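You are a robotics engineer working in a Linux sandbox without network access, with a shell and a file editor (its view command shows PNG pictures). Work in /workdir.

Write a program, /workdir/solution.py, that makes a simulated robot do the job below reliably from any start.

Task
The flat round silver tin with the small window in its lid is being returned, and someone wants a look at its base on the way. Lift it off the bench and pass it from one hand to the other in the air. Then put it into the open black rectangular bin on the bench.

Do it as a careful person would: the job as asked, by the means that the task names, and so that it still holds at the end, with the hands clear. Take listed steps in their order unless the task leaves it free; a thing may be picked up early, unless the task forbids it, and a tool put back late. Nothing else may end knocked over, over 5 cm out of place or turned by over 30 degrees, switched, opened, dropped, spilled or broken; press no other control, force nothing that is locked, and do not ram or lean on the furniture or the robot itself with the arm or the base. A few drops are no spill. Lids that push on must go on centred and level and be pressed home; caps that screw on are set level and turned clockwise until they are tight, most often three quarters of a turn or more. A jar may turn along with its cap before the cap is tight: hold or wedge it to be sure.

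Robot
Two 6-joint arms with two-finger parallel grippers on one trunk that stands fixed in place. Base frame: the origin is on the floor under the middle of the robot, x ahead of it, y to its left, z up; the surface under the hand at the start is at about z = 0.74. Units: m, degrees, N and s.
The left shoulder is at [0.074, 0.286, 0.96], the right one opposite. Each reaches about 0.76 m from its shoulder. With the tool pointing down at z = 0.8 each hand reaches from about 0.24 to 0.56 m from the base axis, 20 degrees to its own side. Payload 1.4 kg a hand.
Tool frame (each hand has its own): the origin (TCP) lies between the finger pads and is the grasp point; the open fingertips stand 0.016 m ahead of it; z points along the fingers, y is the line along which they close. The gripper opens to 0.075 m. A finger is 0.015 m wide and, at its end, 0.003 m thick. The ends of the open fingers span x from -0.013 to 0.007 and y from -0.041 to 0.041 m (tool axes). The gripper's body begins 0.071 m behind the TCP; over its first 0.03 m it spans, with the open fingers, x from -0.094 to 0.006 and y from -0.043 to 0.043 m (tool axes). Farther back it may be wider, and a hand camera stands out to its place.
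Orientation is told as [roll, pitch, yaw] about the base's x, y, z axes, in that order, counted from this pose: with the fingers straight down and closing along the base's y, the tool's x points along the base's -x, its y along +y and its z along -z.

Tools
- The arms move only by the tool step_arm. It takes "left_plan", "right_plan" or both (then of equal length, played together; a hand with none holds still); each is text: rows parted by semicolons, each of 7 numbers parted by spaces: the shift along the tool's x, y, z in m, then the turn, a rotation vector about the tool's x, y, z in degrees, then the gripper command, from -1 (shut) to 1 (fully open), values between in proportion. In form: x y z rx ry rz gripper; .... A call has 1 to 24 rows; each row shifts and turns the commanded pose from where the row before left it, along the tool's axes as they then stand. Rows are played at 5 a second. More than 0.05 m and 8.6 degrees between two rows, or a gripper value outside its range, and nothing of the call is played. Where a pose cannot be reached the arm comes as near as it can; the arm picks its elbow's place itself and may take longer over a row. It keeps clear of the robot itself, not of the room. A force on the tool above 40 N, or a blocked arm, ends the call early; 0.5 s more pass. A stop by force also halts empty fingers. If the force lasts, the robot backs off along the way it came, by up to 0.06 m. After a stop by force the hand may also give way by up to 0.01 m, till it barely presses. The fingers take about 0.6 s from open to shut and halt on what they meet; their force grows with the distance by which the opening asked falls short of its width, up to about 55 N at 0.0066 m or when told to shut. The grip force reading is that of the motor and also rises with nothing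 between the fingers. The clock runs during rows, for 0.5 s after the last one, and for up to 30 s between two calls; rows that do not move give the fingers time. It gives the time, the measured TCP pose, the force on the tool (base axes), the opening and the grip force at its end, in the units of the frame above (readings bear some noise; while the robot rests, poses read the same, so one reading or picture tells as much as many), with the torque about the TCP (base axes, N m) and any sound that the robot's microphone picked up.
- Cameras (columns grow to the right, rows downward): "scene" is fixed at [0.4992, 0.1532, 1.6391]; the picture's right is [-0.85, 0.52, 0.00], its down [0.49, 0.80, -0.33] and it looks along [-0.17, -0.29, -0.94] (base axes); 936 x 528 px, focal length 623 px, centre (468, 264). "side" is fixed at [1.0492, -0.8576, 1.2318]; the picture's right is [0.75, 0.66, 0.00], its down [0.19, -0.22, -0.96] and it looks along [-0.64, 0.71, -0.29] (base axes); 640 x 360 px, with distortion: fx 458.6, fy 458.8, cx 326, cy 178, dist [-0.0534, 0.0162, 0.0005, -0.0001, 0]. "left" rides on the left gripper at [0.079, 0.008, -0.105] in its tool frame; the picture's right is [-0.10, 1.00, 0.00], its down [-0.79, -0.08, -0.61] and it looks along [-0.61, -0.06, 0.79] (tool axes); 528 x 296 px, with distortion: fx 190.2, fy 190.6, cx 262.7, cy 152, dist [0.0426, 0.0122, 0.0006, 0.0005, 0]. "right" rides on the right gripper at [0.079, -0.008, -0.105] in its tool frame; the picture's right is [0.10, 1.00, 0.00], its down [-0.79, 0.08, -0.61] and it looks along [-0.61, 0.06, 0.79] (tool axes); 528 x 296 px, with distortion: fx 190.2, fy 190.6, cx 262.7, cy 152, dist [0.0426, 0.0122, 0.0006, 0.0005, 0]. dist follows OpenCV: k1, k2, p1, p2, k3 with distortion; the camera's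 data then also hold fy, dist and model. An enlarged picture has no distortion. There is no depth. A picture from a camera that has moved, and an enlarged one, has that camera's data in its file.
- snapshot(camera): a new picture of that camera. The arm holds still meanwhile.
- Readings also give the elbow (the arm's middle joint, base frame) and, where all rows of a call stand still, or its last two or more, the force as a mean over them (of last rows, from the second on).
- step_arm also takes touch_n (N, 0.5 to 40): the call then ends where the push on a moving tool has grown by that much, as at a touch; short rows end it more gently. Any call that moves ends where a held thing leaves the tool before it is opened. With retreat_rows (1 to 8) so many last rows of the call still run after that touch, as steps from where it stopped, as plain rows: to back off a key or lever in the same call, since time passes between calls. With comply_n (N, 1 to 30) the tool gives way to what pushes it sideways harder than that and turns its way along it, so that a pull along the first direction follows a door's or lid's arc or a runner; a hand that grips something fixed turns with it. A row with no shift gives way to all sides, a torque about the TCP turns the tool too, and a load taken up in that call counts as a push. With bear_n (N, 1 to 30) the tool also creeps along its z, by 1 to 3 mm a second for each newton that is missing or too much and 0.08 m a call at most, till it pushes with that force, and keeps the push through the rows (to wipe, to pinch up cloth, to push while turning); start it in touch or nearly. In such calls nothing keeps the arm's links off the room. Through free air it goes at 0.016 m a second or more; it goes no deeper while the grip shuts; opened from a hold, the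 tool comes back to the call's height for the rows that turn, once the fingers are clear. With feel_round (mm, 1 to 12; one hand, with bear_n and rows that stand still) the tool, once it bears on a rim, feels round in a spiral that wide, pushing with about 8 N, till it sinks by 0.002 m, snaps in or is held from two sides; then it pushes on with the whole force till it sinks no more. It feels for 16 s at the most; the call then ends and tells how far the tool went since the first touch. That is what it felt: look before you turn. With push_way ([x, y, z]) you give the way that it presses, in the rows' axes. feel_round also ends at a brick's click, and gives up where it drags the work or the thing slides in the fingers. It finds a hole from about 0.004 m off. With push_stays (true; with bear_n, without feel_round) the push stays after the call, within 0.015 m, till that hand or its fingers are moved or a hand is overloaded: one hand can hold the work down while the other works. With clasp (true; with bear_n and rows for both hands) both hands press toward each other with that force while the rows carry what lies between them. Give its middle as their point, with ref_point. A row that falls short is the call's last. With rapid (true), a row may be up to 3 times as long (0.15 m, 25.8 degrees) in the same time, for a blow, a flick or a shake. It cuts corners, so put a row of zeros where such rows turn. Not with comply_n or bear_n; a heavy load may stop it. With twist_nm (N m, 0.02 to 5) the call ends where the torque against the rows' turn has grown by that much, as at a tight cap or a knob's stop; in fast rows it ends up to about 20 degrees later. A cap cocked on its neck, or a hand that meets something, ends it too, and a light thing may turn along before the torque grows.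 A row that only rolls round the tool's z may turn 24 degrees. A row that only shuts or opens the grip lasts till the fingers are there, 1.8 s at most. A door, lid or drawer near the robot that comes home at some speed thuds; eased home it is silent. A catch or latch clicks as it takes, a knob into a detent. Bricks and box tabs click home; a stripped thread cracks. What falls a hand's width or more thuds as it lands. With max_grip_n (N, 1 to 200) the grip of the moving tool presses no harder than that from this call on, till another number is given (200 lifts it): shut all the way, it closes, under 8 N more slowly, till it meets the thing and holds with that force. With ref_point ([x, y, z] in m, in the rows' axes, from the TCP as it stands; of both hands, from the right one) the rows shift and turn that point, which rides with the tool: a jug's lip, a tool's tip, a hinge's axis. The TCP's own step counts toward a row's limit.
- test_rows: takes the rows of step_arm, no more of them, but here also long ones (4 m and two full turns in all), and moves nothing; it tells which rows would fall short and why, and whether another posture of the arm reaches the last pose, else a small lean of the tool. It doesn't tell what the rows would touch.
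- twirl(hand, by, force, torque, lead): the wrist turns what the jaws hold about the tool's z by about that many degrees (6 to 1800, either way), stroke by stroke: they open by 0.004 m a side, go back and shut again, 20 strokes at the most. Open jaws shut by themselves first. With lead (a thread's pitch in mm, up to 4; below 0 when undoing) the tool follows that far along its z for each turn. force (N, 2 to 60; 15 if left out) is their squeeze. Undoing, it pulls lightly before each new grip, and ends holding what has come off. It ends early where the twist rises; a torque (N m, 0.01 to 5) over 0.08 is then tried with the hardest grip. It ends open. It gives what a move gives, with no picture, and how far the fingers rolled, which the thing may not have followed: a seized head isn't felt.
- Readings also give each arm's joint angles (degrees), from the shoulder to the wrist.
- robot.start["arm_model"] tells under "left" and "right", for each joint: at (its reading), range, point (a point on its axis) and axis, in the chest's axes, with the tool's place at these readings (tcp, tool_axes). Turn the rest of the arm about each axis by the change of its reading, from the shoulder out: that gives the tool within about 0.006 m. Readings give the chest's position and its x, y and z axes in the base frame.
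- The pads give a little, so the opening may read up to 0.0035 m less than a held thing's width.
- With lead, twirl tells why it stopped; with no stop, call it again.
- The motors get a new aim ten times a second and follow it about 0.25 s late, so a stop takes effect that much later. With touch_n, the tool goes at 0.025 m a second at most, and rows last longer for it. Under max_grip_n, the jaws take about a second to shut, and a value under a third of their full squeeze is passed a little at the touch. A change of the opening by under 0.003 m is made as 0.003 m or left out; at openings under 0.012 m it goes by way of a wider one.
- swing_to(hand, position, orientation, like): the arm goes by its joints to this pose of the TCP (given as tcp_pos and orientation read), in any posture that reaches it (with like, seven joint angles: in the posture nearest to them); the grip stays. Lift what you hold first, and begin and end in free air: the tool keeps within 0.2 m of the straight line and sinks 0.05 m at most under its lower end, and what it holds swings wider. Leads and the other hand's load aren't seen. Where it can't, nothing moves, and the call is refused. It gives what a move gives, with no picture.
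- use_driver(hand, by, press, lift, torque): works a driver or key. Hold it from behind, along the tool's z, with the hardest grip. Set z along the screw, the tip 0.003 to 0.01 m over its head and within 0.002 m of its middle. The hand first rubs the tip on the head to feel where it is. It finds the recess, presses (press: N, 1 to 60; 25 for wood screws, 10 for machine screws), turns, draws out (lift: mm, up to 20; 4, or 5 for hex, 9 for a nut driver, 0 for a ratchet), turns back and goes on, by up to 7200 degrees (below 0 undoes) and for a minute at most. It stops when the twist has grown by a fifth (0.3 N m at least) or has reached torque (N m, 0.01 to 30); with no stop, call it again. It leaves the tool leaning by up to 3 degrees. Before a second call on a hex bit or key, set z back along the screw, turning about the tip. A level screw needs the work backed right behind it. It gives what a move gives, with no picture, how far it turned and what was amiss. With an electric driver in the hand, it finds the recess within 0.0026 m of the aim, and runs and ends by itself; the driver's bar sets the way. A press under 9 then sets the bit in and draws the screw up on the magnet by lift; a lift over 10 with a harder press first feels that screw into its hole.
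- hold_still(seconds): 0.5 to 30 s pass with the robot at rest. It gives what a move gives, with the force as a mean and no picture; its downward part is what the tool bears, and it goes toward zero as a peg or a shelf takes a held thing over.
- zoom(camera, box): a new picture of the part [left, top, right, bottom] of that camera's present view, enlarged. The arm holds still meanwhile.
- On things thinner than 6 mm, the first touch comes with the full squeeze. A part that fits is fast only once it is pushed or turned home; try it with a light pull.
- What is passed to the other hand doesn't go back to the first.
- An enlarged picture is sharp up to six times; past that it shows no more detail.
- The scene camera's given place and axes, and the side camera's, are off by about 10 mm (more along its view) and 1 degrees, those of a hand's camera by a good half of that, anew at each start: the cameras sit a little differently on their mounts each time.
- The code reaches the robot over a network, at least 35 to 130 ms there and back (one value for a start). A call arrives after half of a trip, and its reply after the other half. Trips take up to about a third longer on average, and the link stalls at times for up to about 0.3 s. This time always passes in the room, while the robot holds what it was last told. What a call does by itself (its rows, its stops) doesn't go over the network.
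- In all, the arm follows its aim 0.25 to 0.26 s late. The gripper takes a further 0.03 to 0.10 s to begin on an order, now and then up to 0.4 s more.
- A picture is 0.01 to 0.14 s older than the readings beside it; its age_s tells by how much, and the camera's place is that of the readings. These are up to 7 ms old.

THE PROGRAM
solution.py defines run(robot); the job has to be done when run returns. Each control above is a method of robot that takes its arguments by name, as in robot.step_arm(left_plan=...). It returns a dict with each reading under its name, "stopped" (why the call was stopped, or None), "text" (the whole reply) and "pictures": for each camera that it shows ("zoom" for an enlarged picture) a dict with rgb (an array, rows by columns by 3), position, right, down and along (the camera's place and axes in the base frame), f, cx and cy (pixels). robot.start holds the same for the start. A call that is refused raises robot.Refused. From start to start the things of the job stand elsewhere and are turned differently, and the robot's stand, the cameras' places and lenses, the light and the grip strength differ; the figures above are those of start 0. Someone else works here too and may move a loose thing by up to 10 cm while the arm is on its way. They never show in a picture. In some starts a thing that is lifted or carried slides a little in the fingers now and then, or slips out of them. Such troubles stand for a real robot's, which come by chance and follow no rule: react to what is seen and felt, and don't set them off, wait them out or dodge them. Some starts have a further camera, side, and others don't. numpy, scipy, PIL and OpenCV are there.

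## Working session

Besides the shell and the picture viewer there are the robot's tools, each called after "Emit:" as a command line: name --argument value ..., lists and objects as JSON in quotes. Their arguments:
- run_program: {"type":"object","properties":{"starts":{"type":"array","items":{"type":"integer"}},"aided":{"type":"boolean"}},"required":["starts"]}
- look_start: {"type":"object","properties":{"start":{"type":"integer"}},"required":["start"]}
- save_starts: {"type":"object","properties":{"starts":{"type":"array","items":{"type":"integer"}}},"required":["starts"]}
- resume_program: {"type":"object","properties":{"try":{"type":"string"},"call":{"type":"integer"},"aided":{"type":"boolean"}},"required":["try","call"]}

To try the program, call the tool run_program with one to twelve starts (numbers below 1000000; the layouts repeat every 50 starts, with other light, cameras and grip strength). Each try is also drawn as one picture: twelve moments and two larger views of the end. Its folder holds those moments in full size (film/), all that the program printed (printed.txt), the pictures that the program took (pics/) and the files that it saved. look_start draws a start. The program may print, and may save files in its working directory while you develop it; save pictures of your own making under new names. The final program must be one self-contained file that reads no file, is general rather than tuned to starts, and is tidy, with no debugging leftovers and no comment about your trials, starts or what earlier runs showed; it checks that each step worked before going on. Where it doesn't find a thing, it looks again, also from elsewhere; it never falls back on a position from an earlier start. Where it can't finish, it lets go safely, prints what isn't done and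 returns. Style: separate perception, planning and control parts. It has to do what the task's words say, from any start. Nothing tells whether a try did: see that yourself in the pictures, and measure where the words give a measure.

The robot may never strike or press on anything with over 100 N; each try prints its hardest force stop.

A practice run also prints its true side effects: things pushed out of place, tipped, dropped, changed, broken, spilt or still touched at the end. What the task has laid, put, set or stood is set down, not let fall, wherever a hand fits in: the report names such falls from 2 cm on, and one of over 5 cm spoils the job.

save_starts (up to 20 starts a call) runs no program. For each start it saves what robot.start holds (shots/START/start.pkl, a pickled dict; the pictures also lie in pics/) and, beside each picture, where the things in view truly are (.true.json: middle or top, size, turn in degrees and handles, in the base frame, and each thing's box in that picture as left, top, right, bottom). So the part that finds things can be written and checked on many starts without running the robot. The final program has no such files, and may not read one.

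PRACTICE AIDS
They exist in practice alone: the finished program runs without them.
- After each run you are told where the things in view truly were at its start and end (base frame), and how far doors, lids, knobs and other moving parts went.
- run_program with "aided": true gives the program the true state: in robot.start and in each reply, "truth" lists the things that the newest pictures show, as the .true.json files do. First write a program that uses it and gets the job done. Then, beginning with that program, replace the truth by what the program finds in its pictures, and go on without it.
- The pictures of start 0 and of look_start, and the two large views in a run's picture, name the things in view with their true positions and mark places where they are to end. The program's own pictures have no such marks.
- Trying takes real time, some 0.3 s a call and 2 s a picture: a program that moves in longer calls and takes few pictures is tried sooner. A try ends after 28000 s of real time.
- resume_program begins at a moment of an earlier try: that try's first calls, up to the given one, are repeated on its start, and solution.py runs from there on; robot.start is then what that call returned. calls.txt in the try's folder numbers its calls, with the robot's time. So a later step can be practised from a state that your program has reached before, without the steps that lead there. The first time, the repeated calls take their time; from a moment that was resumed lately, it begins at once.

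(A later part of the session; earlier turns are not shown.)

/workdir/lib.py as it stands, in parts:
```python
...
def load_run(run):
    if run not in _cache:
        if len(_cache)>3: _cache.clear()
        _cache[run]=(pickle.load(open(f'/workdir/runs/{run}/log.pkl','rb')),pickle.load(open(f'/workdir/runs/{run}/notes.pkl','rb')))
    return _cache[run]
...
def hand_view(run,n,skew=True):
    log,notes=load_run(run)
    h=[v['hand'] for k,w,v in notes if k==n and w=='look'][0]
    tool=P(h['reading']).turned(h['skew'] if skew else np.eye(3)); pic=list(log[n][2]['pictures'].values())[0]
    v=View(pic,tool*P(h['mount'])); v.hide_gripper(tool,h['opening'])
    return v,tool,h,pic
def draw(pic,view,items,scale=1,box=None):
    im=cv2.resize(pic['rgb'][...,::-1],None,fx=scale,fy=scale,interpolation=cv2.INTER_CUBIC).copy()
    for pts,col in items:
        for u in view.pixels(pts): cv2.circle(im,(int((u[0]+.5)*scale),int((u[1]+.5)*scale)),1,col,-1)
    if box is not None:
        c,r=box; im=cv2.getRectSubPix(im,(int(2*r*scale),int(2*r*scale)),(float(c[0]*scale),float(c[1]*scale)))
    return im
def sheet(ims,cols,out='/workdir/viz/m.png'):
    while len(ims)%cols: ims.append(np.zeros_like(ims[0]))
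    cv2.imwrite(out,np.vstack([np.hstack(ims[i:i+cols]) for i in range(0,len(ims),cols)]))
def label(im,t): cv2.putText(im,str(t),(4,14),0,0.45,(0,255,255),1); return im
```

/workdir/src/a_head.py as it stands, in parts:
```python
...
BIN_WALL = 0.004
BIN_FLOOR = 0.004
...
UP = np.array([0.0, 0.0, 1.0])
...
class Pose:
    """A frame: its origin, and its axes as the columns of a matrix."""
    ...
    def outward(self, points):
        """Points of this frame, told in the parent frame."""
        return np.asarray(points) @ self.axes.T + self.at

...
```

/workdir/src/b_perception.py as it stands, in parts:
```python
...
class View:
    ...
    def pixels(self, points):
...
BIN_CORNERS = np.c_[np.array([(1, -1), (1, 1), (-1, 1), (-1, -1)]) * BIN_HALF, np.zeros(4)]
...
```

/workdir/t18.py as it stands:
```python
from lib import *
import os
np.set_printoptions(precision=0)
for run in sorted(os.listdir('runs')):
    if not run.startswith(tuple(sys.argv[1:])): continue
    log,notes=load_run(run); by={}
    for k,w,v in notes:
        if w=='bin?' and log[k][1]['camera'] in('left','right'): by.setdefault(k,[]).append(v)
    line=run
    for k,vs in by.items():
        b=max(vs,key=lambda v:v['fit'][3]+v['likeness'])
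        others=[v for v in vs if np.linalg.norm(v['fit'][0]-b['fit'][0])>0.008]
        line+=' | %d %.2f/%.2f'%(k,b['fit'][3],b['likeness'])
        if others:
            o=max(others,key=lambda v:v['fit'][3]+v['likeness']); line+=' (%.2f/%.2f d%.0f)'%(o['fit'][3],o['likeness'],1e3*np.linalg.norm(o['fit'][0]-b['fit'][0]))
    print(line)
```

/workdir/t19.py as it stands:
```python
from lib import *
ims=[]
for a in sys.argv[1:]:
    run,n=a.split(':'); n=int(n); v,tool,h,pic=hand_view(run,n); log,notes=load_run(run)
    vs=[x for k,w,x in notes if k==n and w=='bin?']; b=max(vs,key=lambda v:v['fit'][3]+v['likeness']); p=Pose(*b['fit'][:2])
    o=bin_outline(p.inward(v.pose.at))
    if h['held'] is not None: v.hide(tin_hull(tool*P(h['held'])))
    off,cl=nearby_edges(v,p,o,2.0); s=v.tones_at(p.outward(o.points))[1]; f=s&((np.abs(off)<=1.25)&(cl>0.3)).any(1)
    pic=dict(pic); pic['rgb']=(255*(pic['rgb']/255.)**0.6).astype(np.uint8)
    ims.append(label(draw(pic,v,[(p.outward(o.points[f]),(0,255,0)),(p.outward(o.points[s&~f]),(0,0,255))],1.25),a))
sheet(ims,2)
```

Emit:
run_program --starts '[5,21,9,43,45,16,19,25,35,18]' --aided true

```text
start 5: the program ran to its end; ended at 76 s after 52 calls; force stops 0; side effects: none; picture: runs/009_start5/film.png
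truly, at the start (base frame, m): desiccant tin middle [0.691, -0.159, 0.752], turned -42.0 degrees; returns bin middle [0.601, 0.084, 0.775], turned -180.0 degrees; lithium cell middle [0.568, -0.32, 0.749], turned -83.0 degrees; white test lead middle [0.551, 0.374, 0.743]; lithium cell middle [0.612, -0.32, 0.749], turned -88.0 degrees; keystone jack middle [0.566, -0.42, 0.755], turned -98.0 degrees
truly, at the end (base frame, m): desiccant tin middle [0.591, 0.051, 0.756], turned 29.0 degrees; returns bin middle [0.601, 0.084, 0.775], turned -180.0 degrees; white test lead middle [0.551, 0.374, 0.743]; lithium cell middle [0.568, -0.32, 0.749], turned -83.0 degrees; keystone jack middle [0.566, -0.42, 0.755], turned -98.0 degrees; keystone jack middle [0.567, -0.451, 0.755], turned -107.0 degrees; lithium cell middle [0.612, -0.32, 0.749], turned -88.0 degrees; keystone jack middle [0.571, -0.487, 0.755], turned -114.0 degrees; white lead second plug middle [0.532, 0.523, 0.746], turned 0.0 degrees; keystone jack middle [0.618, -0.422, 0.755], turned -108.0 degrees; white lead first plug middle [0.572, 0.498, 0.746], turned 0.0 degrees; green test lead middle [0.621, 0.374, 0.743]; keystone jack middle [0.616, -0.455, 0.755], turned -97.0 degrees; jacks bin middle [0.615, -0.46, 0.762], turned -90.0 degrees; lithium cell middle [0.656, -0.32, 0.749], turned -93.0 degrees; keystone jack middle [0.62, -0.491, 0.755], turned -65.0 degrees
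truly, parts that move: insert press power switch turns from -24 (shut) to 24 (open) degrees: -24 at the start, -24 to -24 on the way, -24 at the end; cell tester test button slides from 0 (shut) to 3 (open) mm: -0 at the start, -0 to -0 on the way, -0 at the end; insert press handle slides from 0 (shut) to 62 (open) mm: -0 at the start, -0 to -0 on the way, -0 at the end
Done: the tin was passed from hand to hand and lies in the bin.

start 21: the program ran to its end; ended at 76 s after 57 calls; force stops 0; side effects: none; picture: runs/009_start21/film.png
truly, at the start (base frame, m): desiccant tin middle [0.715, -0.154, 0.752], turned -21.0 degrees; returns bin middle [0.528, 0.139, 0.775], turned 46.0 degrees; lithium cell middle [0.618, -0.27, 0.749], turned -83.0 degrees
truly, at the end (base frame, m): desiccant tin middle [0.568, 0.107, 0.756], turned 109.0 degrees; returns bin middle [0.528, 0.139, 0.775], turned 46.0 degrees; keystone jack middle [0.616, -0.37, 0.755], turned -98.0 degrees; keystone jack middle [0.617, -0.401, 0.755], turned -107.0 degrees; lithium cell middle [0.618, -0.27, 0.749], turned -83.0 degrees; white test lead middle [0.601, 0.424, 0.743]; keystone jack middle [0.621, -0.438, 0.755], turned -114.0 degrees; lithium cell middle [0.662, -0.27, 0.749], turned -88.0 degrees; keystone jack middle [0.668, -0.372, 0.755], turned -108.0 degrees; keystone jack middle [0.666, -0.405, 0.755], turned -97.0 degrees; jacks bin middle [0.665, -0.41, 0.762], turned -90.0 degrees; white lead second plug middle [0.582, 0.573, 0.746], turned 0.0 degrees; keystone jack middle [0.67, -0.441, 0.755], turned -65.0 degrees; green test lead middle [0.671, 0.424, 0.743]; white lead first plug middle [0.622, 0.548, 0.746], turned 0.0 degrees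; lithium cell middle [0.706, -0.27, 0.749], turned -93.0 degrees
truly, parts that move: insert press power switch turns from -24 (shut) to 24 (open) degrees: -24 at the start, -24 to -24 on the way, -24 at the end; cell tester test button slides from 0 (shut) to 3 (open) mm: -0 at the start, -0 to -0 on the way, -0 at the end; insert press handle slides from 0 (shut) to 62 (open) mm: -0 at the start, -0 to -0 on the way, -0 at the end
Done: the tin was passed from hand to hand and lies in the bin.

start 9: the program ran to its end; ended at 81 s after 56 calls; force stops 0; side effects: none; picture: runs/009_start9/film.png
truly, at the start (base frame, m): desiccant tin middle [0.601, 0.017, 0.752], turned 25.0 degrees; returns bin middle [0.416, 0.194, 0.775], turned 86.0 degrees; white test lead middle [0.551, 0.424, 0.743]; green test lead middle [0.621, 0.424, 0.743]; lithium cell middle [0.568, -0.27, 0.749], turned -83.0 degrees
truly, at the end (base frame, m): desiccant tin middle [0.483, 0.169, 0.756], turned 155.0 degrees; returns bin middle [0.422, 0.193, 0.775], turned 86.0 degrees; keystone jack middle [0.566, -0.37, 0.755], turned -98.0 degrees; keystone jack middle [0.567, -0.401, 0.755], turned -107.0 degrees; lithium cell middle [0.568, -0.27, 0.749], turned -83.0 degrees; white test lead middle [0.551, 0.424, 0.743]; keystone jack middle [0.571, -0.437, 0.755], turned -114.0 degrees; keystone jack middle [0.618, -0.372, 0.755], turned -108.0 degrees; lithium cell middle [0.612, -0.27, 0.749], turned -88.0 degrees; keystone jack middle [0.616, -0.405, 0.755], turned -97.0 degrees; jacks bin middle [0.615, -0.41, 0.762], turned -90.0 degrees; keystone jack middle [0.62, -0.441, 0.755], turned -65.0 degrees; green test lead middle [0.621, 0.424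, 0.743]; white lead second plug middle [0.532, 0.573, 0.746], turned 0.0 degrees; lithium cell middle [0.656, -0.27, 0.749], turned -93.0 degrees; white lead first plug middle [0.572, 0.548, 0.746], turned 0.0 degrees
truly, parts that move: insert press power switch turns from -24 (shut) to 24 (open) degrees: -24 at the start, -24 to -24 on the way, -24 at the end; insert press handle slides from 0 (shut) to 62 (open) mm: -0 at the start, -0 to -0 on the way, -0 at the end
Done: the tin was passed from hand to hand and lies in the bin.

start 43: the program ran to its end; ended at 92 s after 67 calls; force stops 0; side effects: none; picture: runs/009_start43/film.png
truly, at the start (base frame, m): desiccant tin middle [0.668, -0.18, 0.752], turned 150.0 degrees; returns bin middle [0.503, 0.05, 0.775], turned -106.0 degrees; lithium cell middle [0.618, -0.32, 0.749], turned -83.0 degrees; keystone jack middle [0.616, -0.42, 0.755], turned -98.0 degrees; lithium cell middle [0.662, -0.32, 0.749], turned -88.0 degrees; keystone jack middle [0.617, -0.451, 0.755], turned -107.0 degrees
truly, at the end (base frame, m): desiccant tin middle [0.557, 0.012, 0.756], turned -138.0 degrees; returns bin middle [0.503, 0.05, 0.775], turned -106.0 degrees; white test lead middle [0.601, 0.374, 0.743]; lithium cell middle [0.618, -0.32, 0.749], turned -83.0 degrees; keystone jack middle [0.616, -0.42, 0.755], turned -98.0 degrees; keystone jack middle [0.617, -0.451, 0.755], turned -107.0 degrees; keystone jack middle [0.621, -0.488, 0.755], turned -114.0 degrees; lithium cell middle [0.662, -0.32, 0.749], turned -88.0 degrees; keystone jack middle [0.668, -0.422, 0.755], turned -108.0 degrees; green test lead middle [0.671, 0.374, 0.743]; keystone jack middle [0.666, -0.455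, 0.755], turned -97.0 degrees; jacks bin middle [0.665, -0.46, 0.762], turned -90.0 degrees; keystone jack middle [0.67, -0.491, 0.755], turned -65.0 degrees; lithium cell middle [0.706, -0.32, 0.749], turned -93.0 degrees
truly, parts that move: cell tester test button slides from 0 (shut) to 3 (open) mm: -0 at the start, -0 to -0 on the way, -0 at the end; insert press power switch turns from -24 (shut) to 24 (open) degrees: -24 at the start, -24 to -24 on the way, -24 at the end; insert press handle slides from 0 (shut) to 62 (open) mm: -0 at the start, -0 to -0 on the way, -0 at the end
Setback: the tin has moved.
Done: the tin was passed from hand to hand and lies in the bin.

start 45: the program ran to its end; ended at 107 s after 75 calls; force stops 0; side effects: none; picture: runs/009_start45/film.png
truly, at the start (base frame, m): desiccant tin middle [0.502, -0.069, 0.752], turned 168.0 degrees; returns bin middle [0.635, 0.11, 0.775], turned 84.0 degrees; lithium cell middle [0.618, -0.32, 0.749], turned -83.0 degrees
truly, at the end (base frame, m): desiccant tin middle [0.697, 0.082, 0.756], turned -57.0 degrees; returns bin middle [0.636, 0.11, 0.775], turned 85.0 degrees; white test lead middle [0.601, 0.374, 0.743]; lithium cell middle [0.618, -0.32, 0.749], turned -83.0 degrees; keystone jack middle [0.616, -0.42, 0.755], turned -98.0 degrees; keystone jack middle [0.617, -0.451, 0.755], turned -107.0 degrees; white lead second plug middle [0.582, 0.523, 0.746], turned 0.0 degrees; keystone jack middle [0.621, -0.488, 0.755], turned -114.0 degrees; lithium cell middle [0.662, -0.32, 0.749], turned -88.0 degrees; white lead first plug middle [0.622, 0.498, 0.746], turned 0.0 degrees; keystone jack middle [0.668, -0.422, 0.755], turned -108.0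 degrees; green test lead middle [0.671, 0.374, 0.743]; keystone jack middle [0.666, -0.455, 0.755], turned -97.0 degrees; jacks bin middle [0.665, -0.46, 0.762], turned -90.0 degrees; keystone jack middle [0.67, -0.491, 0.755], turned -65.0 degrees; lithium cell middle [0.706, -0.32, 0.749], turned -93.0 degrees
truly, parts that move: insert press power switch turns from -24 (shut) to 24 (open) degrees: -24 at the start, -24 to -24 on the way, -24 at the end; insert press handle slides from 0 (shut) to 62 (open) mm: -0 at the start, -0 to -0 on the way, -0 at the end; label printer print button slides from 0 (shut) to 3 (open) mm: -0 at the start, -0 to -0 on the way, -0 at the end
Setback: the tin slipped out of the right hand.
Done: the tin was passed from hand to hand and lies in the bin.

start 16: the program ran to its end; ended at 76 s after 57 calls; force stops 0; side effects: none; picture: runs/009_start16/film.png
truly, at the start (base frame, m): desiccant tin middle [0.438, -0.276, 0.752], turned 48.0 degrees; returns bin middle [0.559, -0.032, 0.775], turned -25.0 degrees; lithium cell middle [0.568, -0.37, 0.749], turned -83.0 degrees; keystone jack middle [0.566, -0.47, 0.755], turned -98.0 degrees; lithium cell middle [0.612, -0.37, 0.749], turned -88.0 degrees; keystone jack middle [0.567, -0.501, 0.755], turned -107.0 degrees
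truly, at the end (base frame, m): desiccant tin middle [0.58, -0.048, 0.756], turned -178.0 degrees; returns bin middle [0.559, -0.032, 0.775], turned -25.0 degrees; white test lead middle [0.551, 0.324, 0.743]; lithium cell middle [0.568, -0.37, 0.749], turned -83.0 degrees; white lead second plug middle [0.532, 0.473, 0.746], turned 0.0 degrees; keystone jack middle [0.566, -0.47, 0.755], turned -98.0 degrees; white lead first plug middle [0.572, 0.448, 0.746], turned 0.0 degrees; lithium cell middle [0.612, -0.37, 0.749], turned -88.0 degrees; keystone jack middle [0.567, -0.501, 0.755], turned -107.0 degrees; green test lead middle [0.621, 0.324, 0.743]; keystone jack middle [0.571, -0.537, 0.755], turned -114.0 degrees; keystone jack middle [0.618, -0.472, 0.755], turned -108.0 degrees; lithium cell middle [0.656, -0.37, 0.749], turned -93.0 degrees; keystone jack middle [0.616, -0.504, 0.755], turned -97.0 degrees; jacks bin middle [0.615, -0.51, 0.762], turned -90.0 degrees; keystone jack middle [0.62, -0.541, 0.755], turned -65.0 degrees
truly, parts that move: insert press power switch turns from -24 (shut) to 24 (open) degrees: -24 at the start, -24 to -24 on the way, -24 at the end; insert press handle slides from 0 (shut) to 62 (open) mm: -0 at the start, -0 to -0 on the way, -0 at the end
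Done: the tin was passed from hand to hand and lies in the bin.

start 19: the program ran to its end; ended at 99 s after 74 calls; force stops 0; side effects: none; picture: runs/009_start19/film.png
truly, at the start (base frame, m): desiccant tin middle [0.422, -0.219, 0.752], turned 72.0 degrees; returns bin middle [0.582, 0.092, 0.775], turned -163.0 degrees; lithium cell middle [0.568, -0.32, 0.749], turned -83.0 degrees; white test lead middle [0.551, 0.374, 0.743]; lithium cell middle [0.612, -0.32, 0.749], turned -88.0 degrees
truly, at the end (base frame, m): desiccant tin middle [0.595, 0.043, 0.756], turned 174.0 degrees; returns bin middle [0.582, 0.092, 0.775], turned -163.0 degrees; white test lead middle [0.551, 0.374, 0.743]; lithium cell middle [0.568, -0.32, 0.749], turned -83.0 degrees; keystone jack middle [0.566, -0.42, 0.755], turned -98.0 degrees; keystone jack middle [0.567, -0.451, 0.755], turned -107.0 degrees; lithium cell middle [0.612, -0.32, 0.749], turned -88.0 degrees; white lead second plug middle [0.532, 0.523, 0.746], turned 0.0 degrees; keystone jack middle [0.618, -0.422, 0.755], turned -108.0 degrees; white lead first plug middle [0.572, 0.498, 0.746], turned 0.0 degrees; green test lead middle [0.621, 0.374, 0.743]; keystone jack middle [0.616, -0.455, 0.755], turned -97.0 degrees; jacks bin middle [0.615, -0.46, 0.762], turned -90.0 degrees; lithium cell middle [0.656, -0.32, 0.749], turned -93.0 degrees; green lead second plug middle [0.602, 0.523, 0.746], turned 0.0 degrees; green lead first plug middle [0.642, 0.498, 0.746], turned 0.0 degrees
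truly, parts that move: insert press power switch turns from -24 (shut) to 24 (open) degrees: -24 at the start, -24 to -24 on the way, -24 at the end; insert press handle slides from 0 (shut) to 62 (open) mm: -0 at the start, -0 to -0 on the way, -0 at the end; label printer print button slides from 0 (shut) to 3 (open) mm: -0 at the start, -0 to -0 on the way, -0 at the end
Setback: the tin slipped out of the right hand.
Done: the tin was passed from hand to hand and lies in the bin.

start 25: the program ran to its end; ended at 92 s after 69 calls; force stops 0; side effects: none; picture: runs/009_start25/film.png
truly, at the start (base frame, m): desiccant tin middle [0.519, -0.004, 0.752], turned 32.0 degrees; returns bin middle [0.545, 0.188, 0.775], turned -174.0 degrees; white test lead middle [0.501, 0.424, 0.743]; lithium cell middle [0.518, -0.27, 0.749], turned -83.0 degrees; green test lead middle [0.571, 0.424, 0.743]; lithium cell middle [0.562, -0.27, 0.749], turned -88.0 degrees; white lead first plug middle [0.522, 0.548, 0.746], turned 0.0 degrees; white lead second plug middle [0.482, 0.573, 0.746], turned 0.0 degrees; insert press handle middle [0.753, 0.14, 0.957], slid to -0.0 (shut 0.0, open 0.062)
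truly, at the end (base frame, m): desiccant tin middle [0.554, 0.152, 0.756], turned 106.0 degrees; returns bin middle [0.545, 0.188, 0.775], turned -174.0 degrees; keystone jack middle [0.516, -0.37, 0.755], turned -98.0 degrees; keystone jack middle [0.517, -0.401, 0.755], turned -107.0 degrees; lithium cell middle [0.518, -0.27, 0.749], turned -83.0 degrees; white test lead middle [0.501, 0.424, 0.743]; keystone jack middle [0.521, -0.437, 0.755], turned -114.0 degrees; keystone jack middle [0.568, -0.372, 0.755], turned -108.0 degrees; lithium cell middle [0.562, -0.27, 0.749], turned -88.0 degrees; keystone jack middle [0.566, -0.404, 0.755], turned -97.0 degrees; jacks bin middle [0.565, -0.41, 0.762], turned -90.0 degrees; keystone jack middle [0.57, -0.441, 0.755], turned -65.0 degrees; green test lead middle [0.571, 0.424, 0.743]; lithium cell middle [0.606, -0.27, 0.749], turned -93.0 degrees; white lead second plug middle [0.482, 0.573, 0.746], turned 0.0 degrees; white lead first plug middle [0.522, 0.548, 0.746], turned 0.0 degrees
truly, parts that move: insert press handle slides from 0 (shut) to 62 (open) mm: -0 at the start, -0 to -0 on the way, -0 at the end; insert press power switch turns from -24 (shut) to 24 (open) degrees: -24 at the start, -24 to -24 on the way, -24 at the end; cell tester test button slides from 0 (shut) to 3 (open) mm: -0 at the start, -0 to -0 on the way, -0 at the end
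Setback: the tin slipped out of the right hand.
Done: the tin was passed from hand to hand and lies in the bin.

start 35: the program ran to its end; ended at 72 s after 53 calls; force stops 0; side effects: none; picture: runs/009_start35/film.png
truly, at the start (base frame, m): desiccant tin middle [0.371, -0.143, 0.752], turned 38.0 degrees; returns bin middle [0.418, 0.131, 0.775], turned -120.0 degrees; lithium cell middle [0.518, -0.32, 0.749], turned -83.0 degrees; lithium cell middle [0.562, -0.32, 0.749], turned -88.0 degrees; white test lead middle [0.501, 0.374, 0.743]; keystone jack middle [0.516, -0.42, 0.755], turned -98.0 degrees; lithium cell middle [0.606, -0.32, 0.749], turned -93.0 degrees; keystone jack middle [0.517, -0.451, 0.755], turned -107.0 degrees; insert press power switch middle [0.684, 0.022, 0.795], turned to -24.0 degrees (shut -24.0, open 24.0); green test lead middle [0.571, 0.374, 0.743]
truly, at the end (base frame, m): desiccant tin middle [0.433, 0.105, 0.756], turned 164.0 degrees; returns bin middle [0.418, 0.131, 0.775], turned -120.0 degrees; lithium cell middle [0.518, -0.32, 0.749], turned -83.0 degrees; white test lead middle [0.501, 0.374, 0.743]; keystone jack middle [0.516, -0.42, 0.755], turned -98.0 degrees; keystone jack middle [0.517, -0.451, 0.755], turned -107.0 degrees; lithium cell middle [0.562, -0.32, 0.749], turned -88.0 degrees; keystone jack middle [0.521, -0.487, 0.755], turned -114.0 degrees; keystone jack middle [0.568, -0.422, 0.755], turned -108.0 degrees; white lead second plug middle [0.482, 0.523, 0.746], turned 0.0 degrees; green test lead middle [0.571, 0.374, 0.743]; white lead first plug middle [0.522, 0.498, 0.746], turned 0.0 degrees; keystone jack middle [0.566, -0.455, 0.755], turned -97.0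 degrees; jacks bin middle [0.565, -0.46, 0.762], turned -90.0 degrees; lithium cell middle [0.606, -0.32, 0.749], turned -93.0 degrees; keystone jack middle [0.57, -0.491, 0.755], turned -65.0 degrees
truly, parts that move: insert press power switch turns from -24 (shut) to 24 (open) degrees: -24 at the start, -24 to -24 on the way, -24 at the end; insert press handle slides from 0 (shut) to 62 (open) mm: -0 at the start, -0 to -0 on the way, -0 at the end; cable tester power switch turns from -24 (shut) to 24 (open) degrees: -24 at the start, -24 to -24 on the way, -24 at the end
Done: the tin was passed from hand to hand and lies in the bin.

start 18: the program ran to its end; ended at 113 s after 81 calls; force stops 0; side effects: none; picture: runs/009_start18/film.png
truly, at the start (base frame, m): desiccant tin middle [0.673, -0.221, 0.752], turned 149.0 degrees; returns bin middle [0.518, 0.011, 0.775], turned 98.0 degrees
truly, at the end (base frame, m): desiccant tin middle [0.489, -0.026, 0.756], turned -117.0 degrees; returns bin middle [0.517, 0.013, 0.775], turned 98.0 degrees; white test lead middle [0.601, 0.324, 0.743]; white lead second plug middle [0.582, 0.473, 0.746], turned 0.0 degrees; lithium cell middle [0.618, -0.37, 0.749], turned -83.0 degrees; white lead first plug middle [0.622, 0.448, 0.746], turned 0.0 degrees; keystone jack middle [0.617, -0.501, 0.755], turned -107.0 degrees; lithium cell middle [0.662, -0.37, 0.749], turned -88.0 degrees; green test lead middle [0.671, 0.324, 0.743]; green lead second plug middle [0.652, 0.473, 0.746], turned 0.0 degrees; keystone jack middle [0.621, -0.538, 0.755], turned -114.0 degrees; keystone jack middle [0.668, -0.472, 0.755], turned -108.0 degrees; keystone jack middle [0.666, -0.505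, 0.755], turned -97.0 degrees; lithium cell middle [0.706, -0.37, 0.749], turned -93.0 degrees; jacks bin middle [0.665, -0.51, 0.762], turned -90.0 degrees; green lead first plug middle [0.692, 0.448, 0.746], turned 0.0 degrees
truly, parts that move: insert press power switch turns from -24 (shut) to 24 (open) degrees: -24 at the start, -24 to -24 on the way, -24 at the end; cell tester test button slides from 0 (shut) to 3 (open) mm: -0 at the start, -0 to -0 on the way, -0 at the end; insert press handle slides from 0 (shut) to 62 (open) mm: -0 at the start, -0 to -0 on the way, -0 at the end
Setback: the bin was not where it had been seen.
Setback: the bin was not where it had been seen.
Setback: the bin has moved.
Setback: the bin was not where it had been seen.
Done: the tin was passed from hand to hand and lies in the bin.
```

```bash
cd /workdir && for s in 45 19 25; do echo == $s; grep -n -B6 -A3 "SETBACK" runs/009_start$s/dev.txt | cut -c1-210; done
```

```text
== 45
15-## line up hand=([470.9 -81.2 790.4] z[ 29.2  15.5 -46.8] yaw -152) skew [-1.2  0.1  0.8] tin=[502.2 -66.6 753.5]
16- 12 t 14.7 step r rows 5  at [498.2 -67.4 764.8] F [-6.2, -4.2, 1.8] w 75.0/75.0 q [ 28  44 101   1  92   0] 
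17- 13 t 16.0 step r rows 1 {'max_grip_n': 35} at [498.3 -67.1 765.2] F [-4.6, -3.4, 1.7] w 75.0/64.7 q [ 29  44 100   1  92   0] 
18- 14 t 17.2 hold r rows 1 {'seconds': 0.5} at [498.4 -67.1 765.2] F [-4.2, -1.7, 1.5] w 75.0/64.7 q [ 29  44 100   1  92   0] 
19- 15 t 18.4 step r rows 3  at [491.7 -69.6 788.1] F [2.6, 1.2, -4.9] w 75.0/64.7 q [29 40 99  8 92  0] 
20- 16 t 21.2 step r rows 4  at [ 436.3 -100.4  880.9] F [-2.1, -0.6, 1.2] w 75.0/13.3 q [ 29  16 115  13  92   0] {'stopped': 'stopped in row 4 (right hand): the held thing left the tool; the commanded pose is
21:## SETBACK why=the tin slipped out of the right hand
22- 17 t 23.4 step r rows 8  at [ 329.  -330.4  976.4] F [2.6, 1.0, 0.3] w 75.0/75.0 q [ -5  -4 109  61  90  -6] 
23- 18 snapshot {'camera': 'scene'} tin [0.461, -0.089, 0.752] yaw 170.0 tilt 0 bin [0.635, 0.11, 0.775] yaw 84.0 tilt 0
24-## survey bin=([650.  93. 740.] z[ 0.   0.  57.3] yaw 83) tin=[ 468.  -109.   752.5] lid_up=True
== 19
16-## line up hand=([ 388.3 -220.9  798.2] z[ 32.2   8.4 -46.6] yaw -166) skew [-3.2  3.6  2. ] tin=[ 421.4 -213.6  761.7]
17- 13 t 14.4 step r rows 5  at [ 417.7 -216.4  768.3] F [-2.8, 1.0, 1.8] w 75.0/75.0 q [ 15  24 140 -22  94  -2] 
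18- 14 t 15.2 step r rows 1  at [ 418.2 -214.8  769.5] F [-2.0, -1.1, -3.2] w 75.0/75.0 q [ 15  24 140 -21  94  -1] 
19- 15 t 16.5 step r rows 1 {'max_grip_n': 35} at [ 419.2 -214.9  770. ] F [-1.7, -1.3, -0.3] w 75.0/64.7 q [ 15  24 140 -22  94  -1] 
20- 16 t 17.6 hold r rows 1 {'seconds': 0.5} at [ 419.3 -214.9  770. ] F [-2.2, -0.8, 0.4] w 75.0/64.7 q [ 15  24 140 -22  94  -1] 
21- 17 t 20.5 step r rows 3  at [ 416.7 -216.   807.2] F [0.3, -0.9, 0.9] w 75.0/11.1 q [ 15  15 138 -11  94  -1] {'stopped': 'stopped in row 3 (right hand): the held thing left the tool; the commanded pose is 
22:## SETBACK why=the tin slipped out of the right hand
23- 18 t 21.7 step r rows 3  at [ 415.1 -217.4  885.7] F [0.6, 1.2, -3.2] w 75.0/0.0 q [ 15   3 129  11  94  -2] 
24- 19 t 23.3 step r rows 5  at [ 330.1 -328.2  981.6] F [-0.4, 1.4, -2.1] w 75.0/75.0 q [ -4  -8 112  57  92  -6] 
25- 20 snapshot {'camera': 'scene'} tin [0.391, -0.216, 0.752] yaw 73.0 tilt 0 bin [0.582, 0.092, 0.775] yaw -163.0 tilt 0
== 25
13-## line up hand=([486.4 -16.9 794. ] z[ 27.7  18.4 -46.7] yaw -146) skew [-0.4  2.7  0.3] tin=[515.6   3.8 758.2]
14- 10 t 13.1 step r rows 5  at [513.6   1.6 768.3] F [-6.1, -3.9, 1.2] w 74.9/74.9 q [34 50 88  4 90  0] 
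15- 11 t 14.2 step r rows 1 {'max_grip_n': 35} at [513.8   1.8 768. ] F [-2.7, -2.1, 1.4] w 74.9/65.0 q [34 51 88  4 90  0] 
16- 12 t 15.3 hold r rows 1 {'seconds': 0.5} at [513.8   1.9 768. ] F [-2.3, -1.8, 1.2] w 74.9/65.0 q [34 51 88  4 90  0] 
17- 13 t 16.5 step r rows 3  at [508.6  -1.6 789.4] F [1.5, 0.1, -3.4] w 74.9/65.0 q [34 48 86 10 90  0] 
18- 14 t 19.1 step r rows 5  at [452.1 -37.7 883.1] F [-1.4, -1.0, -1.4] w 74.9/17.7 q [ 34  24 105  13  91   0] {'stopped': 'stopped in row 5 (right hand): the held thing left the tool; the commanded pose is n
19:## SETBACK why=the tin slipped out of the right hand
20- 15 t 21.6 step r rows 9  at [ 331.7 -329.   981.9] F [1.3, 0.0, 0.0] w 74.9/74.9 q [ -6  -7 110  59  89  -6] 
21- 16 snapshot {'camera': 'scene'} tin [0.47, -0.034, 0.752] yaw 31.0 tilt 0 bin [0.545, 0.188, 0.775] yaw -174.0 tilt 0
22-## survey bin=([549.2 191.5 740. ] z[ 0.   0.  57.3] yaw 6) tin=[473.9 -28.8 752.5] lid_up=True
```

```bash
cd /workdir && sed -n '/passing/,$p' runs/009_start18/dev.txt | sed -n '/placing/,$p' | cut -c1-230 | grep -v "## held"; python3 t18.py 009
```

```text
## placing room=0.0089 tool=([487.6 -10.7 799.4] z[  4.  -28.4 -49.6] yaw -172) held=([-0.8  0.  16.6] z[  0.  -57.3   0. ] yaw 180)
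 42 t 57.0 step l rows 7  at [477.7  31.5 957.3] F [-12.3, 3.8, -4.2] w 24.7/74.6 q [22 48 47 70 64 33] 
 43 snapshot {'camera': 'left'} tin [0.476, 0.033, 0.94] yaw -150.0 tilt 62 bin [0.518, 0.011, 0.775] yaw 98.0 tilt 0
 44 t 60.6 step l rows 9  at [333.5 326.8 980.7] F [5.6, 0.0, 2.5] w 24.7/74.6 q [ -6  -3 107  62  88  -6] 
 45 snapshot {'camera': 'scene'} tin [0.334, 0.323, 0.958] yaw -172.0 tilt 86 bin [0.518, 0.011, 0.775] yaw 98.0 tilt 0
## survey bin=([523.2   9.8 740. ] z[ 0.   0.  57.3] yaw 97) tin=None lid_up=True
## SETBACK why=the bin was not where it had been seen
## placing room=0.0087 tool=([486.3 -17.7 791.1] z[  4.  -28.4 -49.6] yaw -172) held=([ 0.3  0.  14.2] z[ -0.  -57.3   0. ] yaw 180)
 46 t 65.1 step l rows 9  at [481.   33.6 954.7] F [-12.2, 4.7, -5.1] w 24.7/74.6 q [22 47 49 67 66 33] 
 47 snapshot {'camera': 'left'} tin [0.481, 0.037, 0.938] yaw -149.0 tilt 63 bin [0.518, 0.011, 0.775] yaw 98.0 tilt 0
 48 t 68.4 step l rows 9  at [329.1 325.3 975.9] F [5.5, -1.3, 2.0] w 24.7/74.6 q [ -6  -3 108  62  88  -6] 
 49 snapshot {'camera': 'scene'} tin [0.33, 0.322, 0.954] yaw -172.0 tilt 86 bin [0.518, 0.011, 0.775] yaw 98.0 tilt 0
## survey bin=([523.2   9.4 740. ] z[ 0.   0.  57.3] yaw 97) tin=None lid_up=True
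## SETBACK why=the bin was not where it had been seen
## placing room=0.0087 tool=([486.4 -18.  791.2] z[  3.9 -28.4 -49.6] yaw -172) held=([ 0.3  0.  14.3] z[ -0.  -57.3   0. ] yaw 180)
 50 t 72.8 step l rows 9  at [482.2  32.7 954.9] F [-12.3, 5.5, -4.9] w 24.7/74.6 q [22 47 49 67 66 33] 
 51 snapshot {'camera': 'left'} tin [0.481, 0.035, 0.937] yaw -150.0 tilt 63 bin [0.518, 0.011, 0.775] yaw 98.0 tilt 0
## follow bin hand=([482.1  31.9 955.8] z[  7.5 -25.8 -50.6] yaw -172) skew [-1.4 -2.1  1.2] seen=([533.1  -9.7 740.4] z[ 2.2  1.7 57.2] yaw 94) bin=([541.5  -3.1 741.4] z[ 0.  -0.  57.3] yaw 94)
## placing room=0.0062 tool=([486.8 -29.6 792.6] z[  3.9 -28.4 -49.6] yaw -172) held=([ 0.3  0.  14.2] z[ -0.  -57.3   0. ] yaw 180)
 52 t 76.7 step l rows 3  at [483.2   0.  910. ] F [7.5, -2.6, 0.0] w 24.7/74.6 q [24 54 48 62 63 37] 
 53 snapshot {'camera': 'left'} tin [0.481, 0.004, 0.892] yaw -149.0 tilt 62 bin [0.518, 0.011, 0.775] yaw 98.0 tilt 0
## follow bin hand=([482.7  -0.3 909.7] z[ -4.1 -26.1 -50.8] yaw -172) skew [-5.   5.2 -3.2] seen=([545.4  -6.8 754.1] z[-8.9  2.4 56.6] yaw 94) bin=([520.5  -0.2 746.1] z[-0.  -0.  57.3] yaw 94)
 54 t 78.2 step l rows 2  at [464.8  -7.2 882.1] F [8.9, -3.3, 0.2] w 24.7/74.6 q [26 42 78 35 64 38] 
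 55 t 79.0 step l rows 1  at [457.3  -2.4 876.8] F [10.3, -2.9, -1.9] w 24.7/74.6 q [26 41 81 34 65 39] 
 56 t 79.8 step l rows 1  at [460.6  -2.9 882.9] F [7.0, -2.7, -1.4] w 24.7/74.6 q [26 40 81 34 65 39] 
 57 snapshot {'camera': 'left'} tin [0.463, 0.001, 0.861] yaw -145.0 tilt 57 bin [0.518, 0.011, 0.775] yaw 98.0 tilt 0
## follow bin hand=([460.1  -3.  882.3] z[  5.9 -26.5 -50.5] yaw -172) skew [-6.6  3.4 -1.9] seen=([460.4  -6.6 738.7] z[ 1.9  2.  57.2] yaw 95) bin=([465.3  -1.7 738.7] z[ 0.  -0.  57.3] yaw 95)
## SETBACK why=the bin has moved
## placing room=0.0110 tool=([429.9 -23.4 790.1] z[ -8.2 -27.4 -49.6] yaw 163) held=([ 0.2  0.  14.4] z[ -0.  -57.3   0. ] yaw 180)
 58 t 83.5 step l rows 4  at [443.5  17.4 965.5] F [-11.2, 3.4, -3.6] w 24.7/74.6 q [24 49 45 74 55  9] 
 59 snapshot {'camera': 'left'} tin [0.434, 0.02, 0.946] yaw -169.0 tilt 54 bin [0.518, 0.011, 0.775] yaw 98.0 tilt 0
 60 t 87.0 step l rows 9  at [333.1 327.9 974.1] F [5.8, -0.8, 1.5] w 24.7/74.6 q [-11  -4 110  60  79 -12] 
 61 snapshot {'camera': 'scene'} tin [0.335, 0.32, 0.952] yaw -167.0 tilt 79 bin [0.518, 0.011, 0.775] yaw 98.0 tilt 0
## survey bin=([522.8   9.5 740. ] z[ 0.   0.  57.3] yaw 97) tin=None lid_up=True
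## SETBACK why=the bin was not where it had been seen
## placing room=0.0089 tool=([493.5 -16.8 791.7] z[  3.9 -28.4 -49.6] yaw -172) held=([-0.  -0.  14.9] z[ -0.  -57.3   0. ] yaw 180)
 62 t 91.2 step l rows 9  at [492.7  33.1 959.9] F [-7.4, 1.8, -2.4] w 24.7/74.6 q [20 42 60 55 62 33] 
 63 snapshot {'camera': 'left'} tin [0.494, 0.033, 0.941] yaw -145.0 tilt 56 bin [0.518, 0.011, 0.775] yaw 98.0 tilt 0
## follow bin hand=([491.8  32.1 959.7] z[  2.9 -31.3 -47.9] yaw -172) skew [-2.6  6.6 -4.3] seen=([524.5  17.  749.2] z[-3.3 -4.6 57. ] yaw 95) bin=([512.3   0.3 749.5] z[ 0.  -0.  57.3] yaw 95)
## placing room=0.0088 tool=([481.8 -24.9 801.1] z[  3.2 -28.5 -49.6] yaw -174) held=([-0.1 -0.  14.7] z[ -0.  -57.3   0. ] yaw 180)
 64 t 93.6 step l rows 1  at [477.   18.7 955.5] F [4.4, -2.0, -0.8] w 24.7/74.6 q [23 42 59 57 65 33] 
 65 t 94.7 step l rows 2  at [478.    6.3 918.3] F [10.7, -4.7, 1.1] w 24.7/74.6 q [25 42 68 46 67 34] 
 66 snapshot {'camera': 'left'} tin [0.479, 0.01, 0.896] yaw -148.0 tilt 59 bin [0.518, 0.011, 0.775] yaw 98.0 tilt 0
## follow bin hand=([477.7   6.8 917.6] z[  4.2 -26.6 -50.6] yaw -174) skew [-4.5  5.9 -3.7] seen=([517.   -4.1 739.6] z[ 0.7  1.9 57.3] yaw 95) bin=([519.2   1.9 739.9] z[ 0.  -0.  57.3] yaw 95)
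 67 t 96.3 step l rows 2  at [488.   -1.5 893.2] F [-1.3, -0.3, 2.2] w 24.7/74.6 q [25 44 70 39 65 35] 
 68 t 97.1 step l rows 1  at [485.   -0.9 876.6] F [0.6, -0.7, 2.2] w 24.5/74.6 q [25 46 71 38 65 36] 
 69 snapshot {'camera': 'left'} tin [0.486, 0.002, 0.857] yaw -147.0 tilt 58 bin [0.518, 0.011, 0.775] yaw 98.0 tilt 0
## follow bin hand=([485.1  -0.6 876.3] z[  1.  -27.5 -50.3] yaw -173) skew [-5.5  8.2 -5. ] seen=([523.1   1.1 741.4] z[-2.8  0.7 57.2] yaw 95) bin=([516.5   2.8 739.7] z[ 0.  -0.  57.3] yaw 95)
 70 t 98.3 step l rows 1  at [478.6   2.  859.1] F [7.4, -2.2, -2.0] w 24.5/74.6 q [25 45 77 33 64 35] 
 71 t 99.1 step l rows 1  at [485.1  -0.2 885.9] F [4.9, -1.9, -1.4] w 24.5/74.6 q [25 42 77 32 65 35] 
 72 t 99.9 step l rows 1  at [481.8   0.6 884.1] F [-6.7, 3.1, -0.5] w 24.5/74.6 q [25 42 77 33 65 35] 
 73 t101.5 step l rows 5  at [489.6 -14.2 826.2] F [3.9, -0.2, 0.2] w 24.5/74.6 q [26 50 78 24 65 36] 
 74 t102.2 step l rows 1  at [486.4 -16.8 821.5] F [1.0, -0.4, 0.6] w 24.5/74.6 q [27 50 78 23 66 36] 
 75 t104.0 step l rows 6  at [487.9 -23.1 798.1] F [-4.0, 2.3, 4.6] w 24.5/74.6 q [27 53 79 19 66 37] 
 76 t105.0 step l rows 2  at [490.6 -27.9 797.2] F [-2.2, 1.2, 5.4] w 24.5/74.6 q [27 54 78 18 64 37] 
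## down gap=[ 4.6 -5.6  5.9]
 77 t105.9 step l rows 1  at [487.9 -24.5 783.3] F [0.5, 0.5, 2.8] w 54.6/74.6 q [27 55 78 18 66 37] 
 78 t108.1 step l rows 8  at [478.1 -10.9 823. ] F [7.5, -5.2, -2.3] w 54.6/74.6 q [26 49 78 26 66 36] 
 79 t109.9 step l rows 6  at [480.5  23.4 951.3] F [-2.9, -0.1, -2.4] w 54.6/74.6 q [23 38 68 49 65 32] 
 80 snapshot {'camera': 'left'} tin [0.489, -0.026, 0.756] yaw -117.0 tilt 0 bin [0.517, 0.013, 0.775] yaw 98.0 tilt 0
## check tin=([479.8 -24.3 762.1] z[ 1.1 -3.4 57.2] yaw 0)
 81 t113.0 step l rows 9  at [330.2 328.9 981.8] F [3.6, -1.3, 3.3] w 74.5/74.6 q [-11 -11 115  54  79 -14] 
009_start16 | 40 0.73/0.76 (0.48/0.44 d31) | 45 0.81/0.38 (0.72/0.31 d36) | 47 0.78/0.39 (0.55/0.46 d13) | 56 0.75/0.50 (0.73/0.34 d32)
009_start18 | 43 0.88/0.07 (0.80/0.11 d26) | 47 0.91/0.08 (0.89/0.08 d10) | 51 0.84/0.14 (0.84/0.06 d11) | 53 0.87/0.27 (0.91/0.17 d24) | 57 0.60/0.30 (0.67/0.19 d60) | 59 0.87/0.04 (0.24/0.47 d84) | 63 0.91/0.34 (0.69/0.32 d11) | 66 0.79/0.42 (0.85/0.31 d16) | 69 0.78/0.45 (0.74/0.37 d14) | 80 0.80/0.63 (0.75/0.47 d11)
009_start19 | 58 0.71/0.78 (0.42/0.70 d13) | 61 0.73/0.59 (0.55/0.46 d15) | 64 0.67/0.58 (0.68/0.56 d10) | 73 0.63/0.91 (0.49/0.83 d12)
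009_start21 | 44 0.64/0.77 (0.45/0.73 d21) | 47 0.78/0.55 (0.45/0.47 d41) | 49 0.71/0.61 (0.59/0.42 d30) | 56 0.72/0.92 (0.30/0.49 d36)
009_start25 | 56 0.75/0.85 (0.57/0.87 d8) | 60 0.69/0.70 (0.41/0.76 d9) | 62 0.69/0.68 (0.46/0.52 d26) | 68 0.63/0.90 (0.41/0.73 d21)
009_start35 | 40 0.81/0.83 (0.50/0.51 d19) | 43 0.74/0.84 (0.55/0.45 d42) | 45 0.78/0.82 (0.66/0.63 d15) | 52 0.73/0.90 (0.56/0.91 d11)
009_start43 | 51 0.78/0.76 (0.71/0.74 d11) | 55 0.77/0.40 (0.37/0.61 d13) | 57 0.72/0.42 (0.51/0.25 d40) | 66 0.75/0.81 (0.65/0.38 d15)
009_start45 | 57 0.71/0.91 (0.68/0.79 d14) | 61 0.69/0.69 (0.26/0.67 d10) | 63 0.64/0.48 (0.29/0.68 d18) | 74 0.64/0.85 (0.36/0.53 d42)
009_start5 | 40 0.74/0.75 (0.54/0.74 d15) | 42 0.73/0.70 (0.63/0.57 d23) | 44 0.76/0.46 (0.58/0.47 d19) | 51 0.70/0.87 (0.45/0.74 d20)
009_start9 | 40 0.88/0.83 (0.69/0.73 d8) | 44 0.85/0.53 (0.68/0.41 d11) | 46 0.81/0.45 (0.39/0.59 d35) | 55 0.85/0.66 (0.43/0.56 d39)
```

```bash
cd /workdir && python3 t19.py 009_start18:{43,53,57,66} 009_start16:45 009_start9:46
```

```text
(no output)
```

View /workdir/viz/m.png

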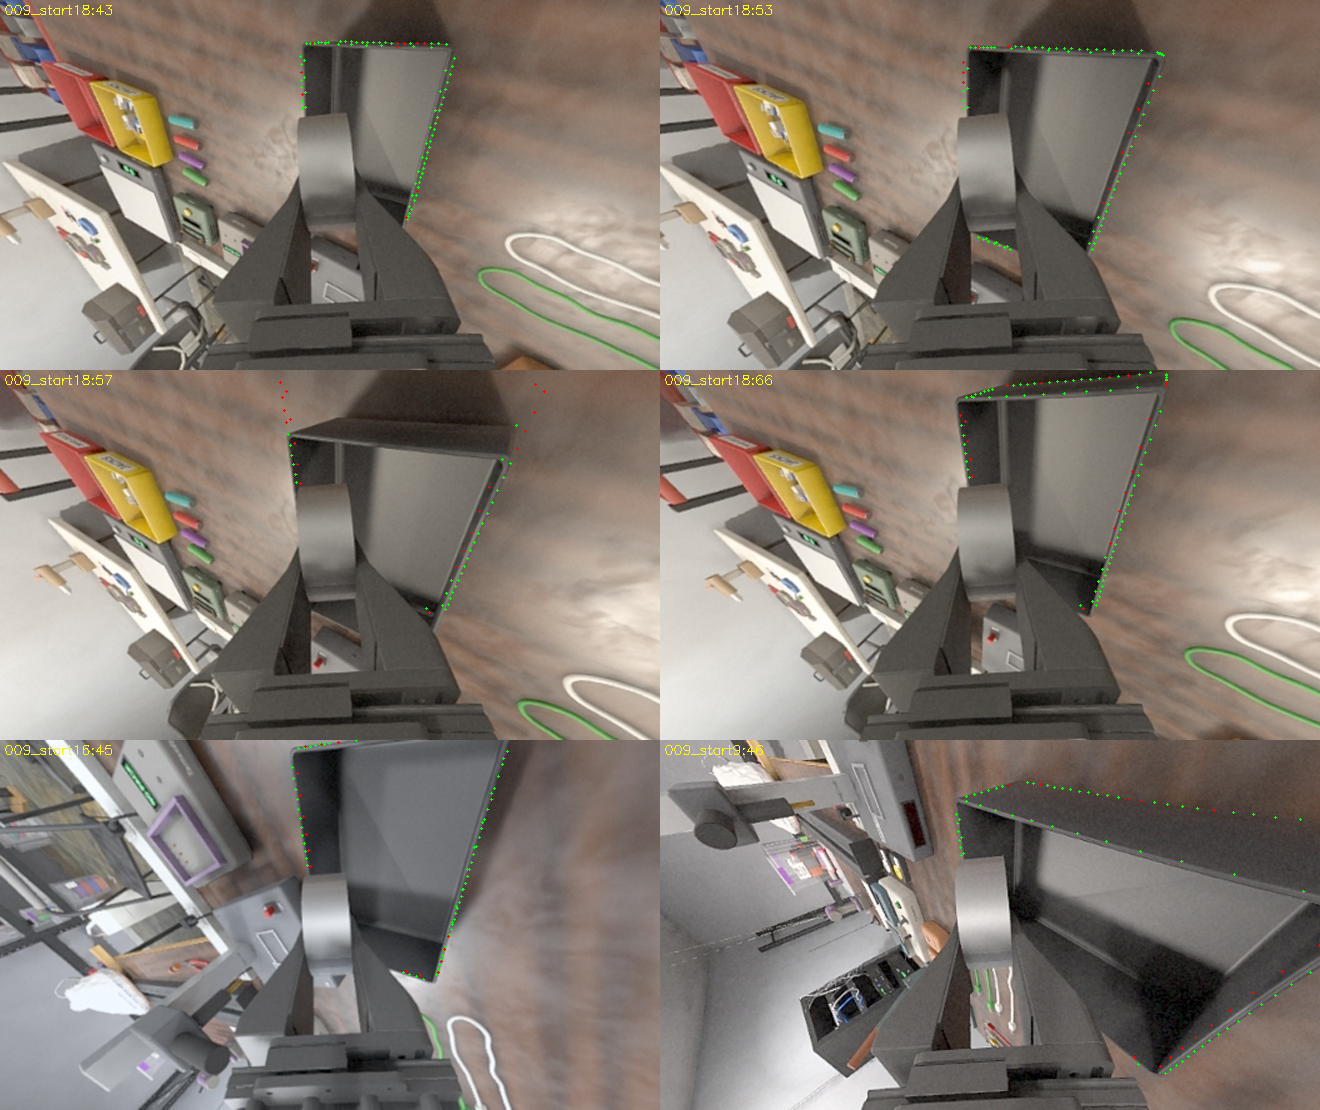

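```bash
cd /workdir && cat > t23.py <<'EOF'
from lib import *
ims=[]
for a in sys.argv[1:]:
    run,n=a.split(':'); n=int(n); v,tool,h,pic=hand_view(run,n); log,notes=load_run(run)
    vs=[x for k,w,x in notes if k==n and w=='bin?']; b=max(vs,key=lambda v:v['fit'][3]+v['likeness']); p=Pose(*b['fit'][:2])
    C=BIN_CORNERS-np.sign(BIN_CORNERS)*BIN_WALL+UP*BIN_FLOOR
    pts=np.vstack([np.linspace(C[i],C[(i+1)%4],8) for i in range(4)]+[np.linspace(c,c+UP*0.066,5) for c in C])
    pic=dict(pic); pic['rgb']=(255*np.clip(pic['rgb']/150.,0,1)**0.6).astype(np.uint8)
    c=v.pixels(p.outward([[0,0,0.03]]))[0]; c[1]=max(c[1],100)
    ims.append(label(draw(pic,v,[(p.outward(pts),(0,255,0))],2.1,(c,105)),a))
sheet(ims,3)
EOF
python3 t23.py 009_start18:{43,66} 009_start35:43 009_start9:44 009_start25:60 009_start21:47
```

```text
(no output)
```

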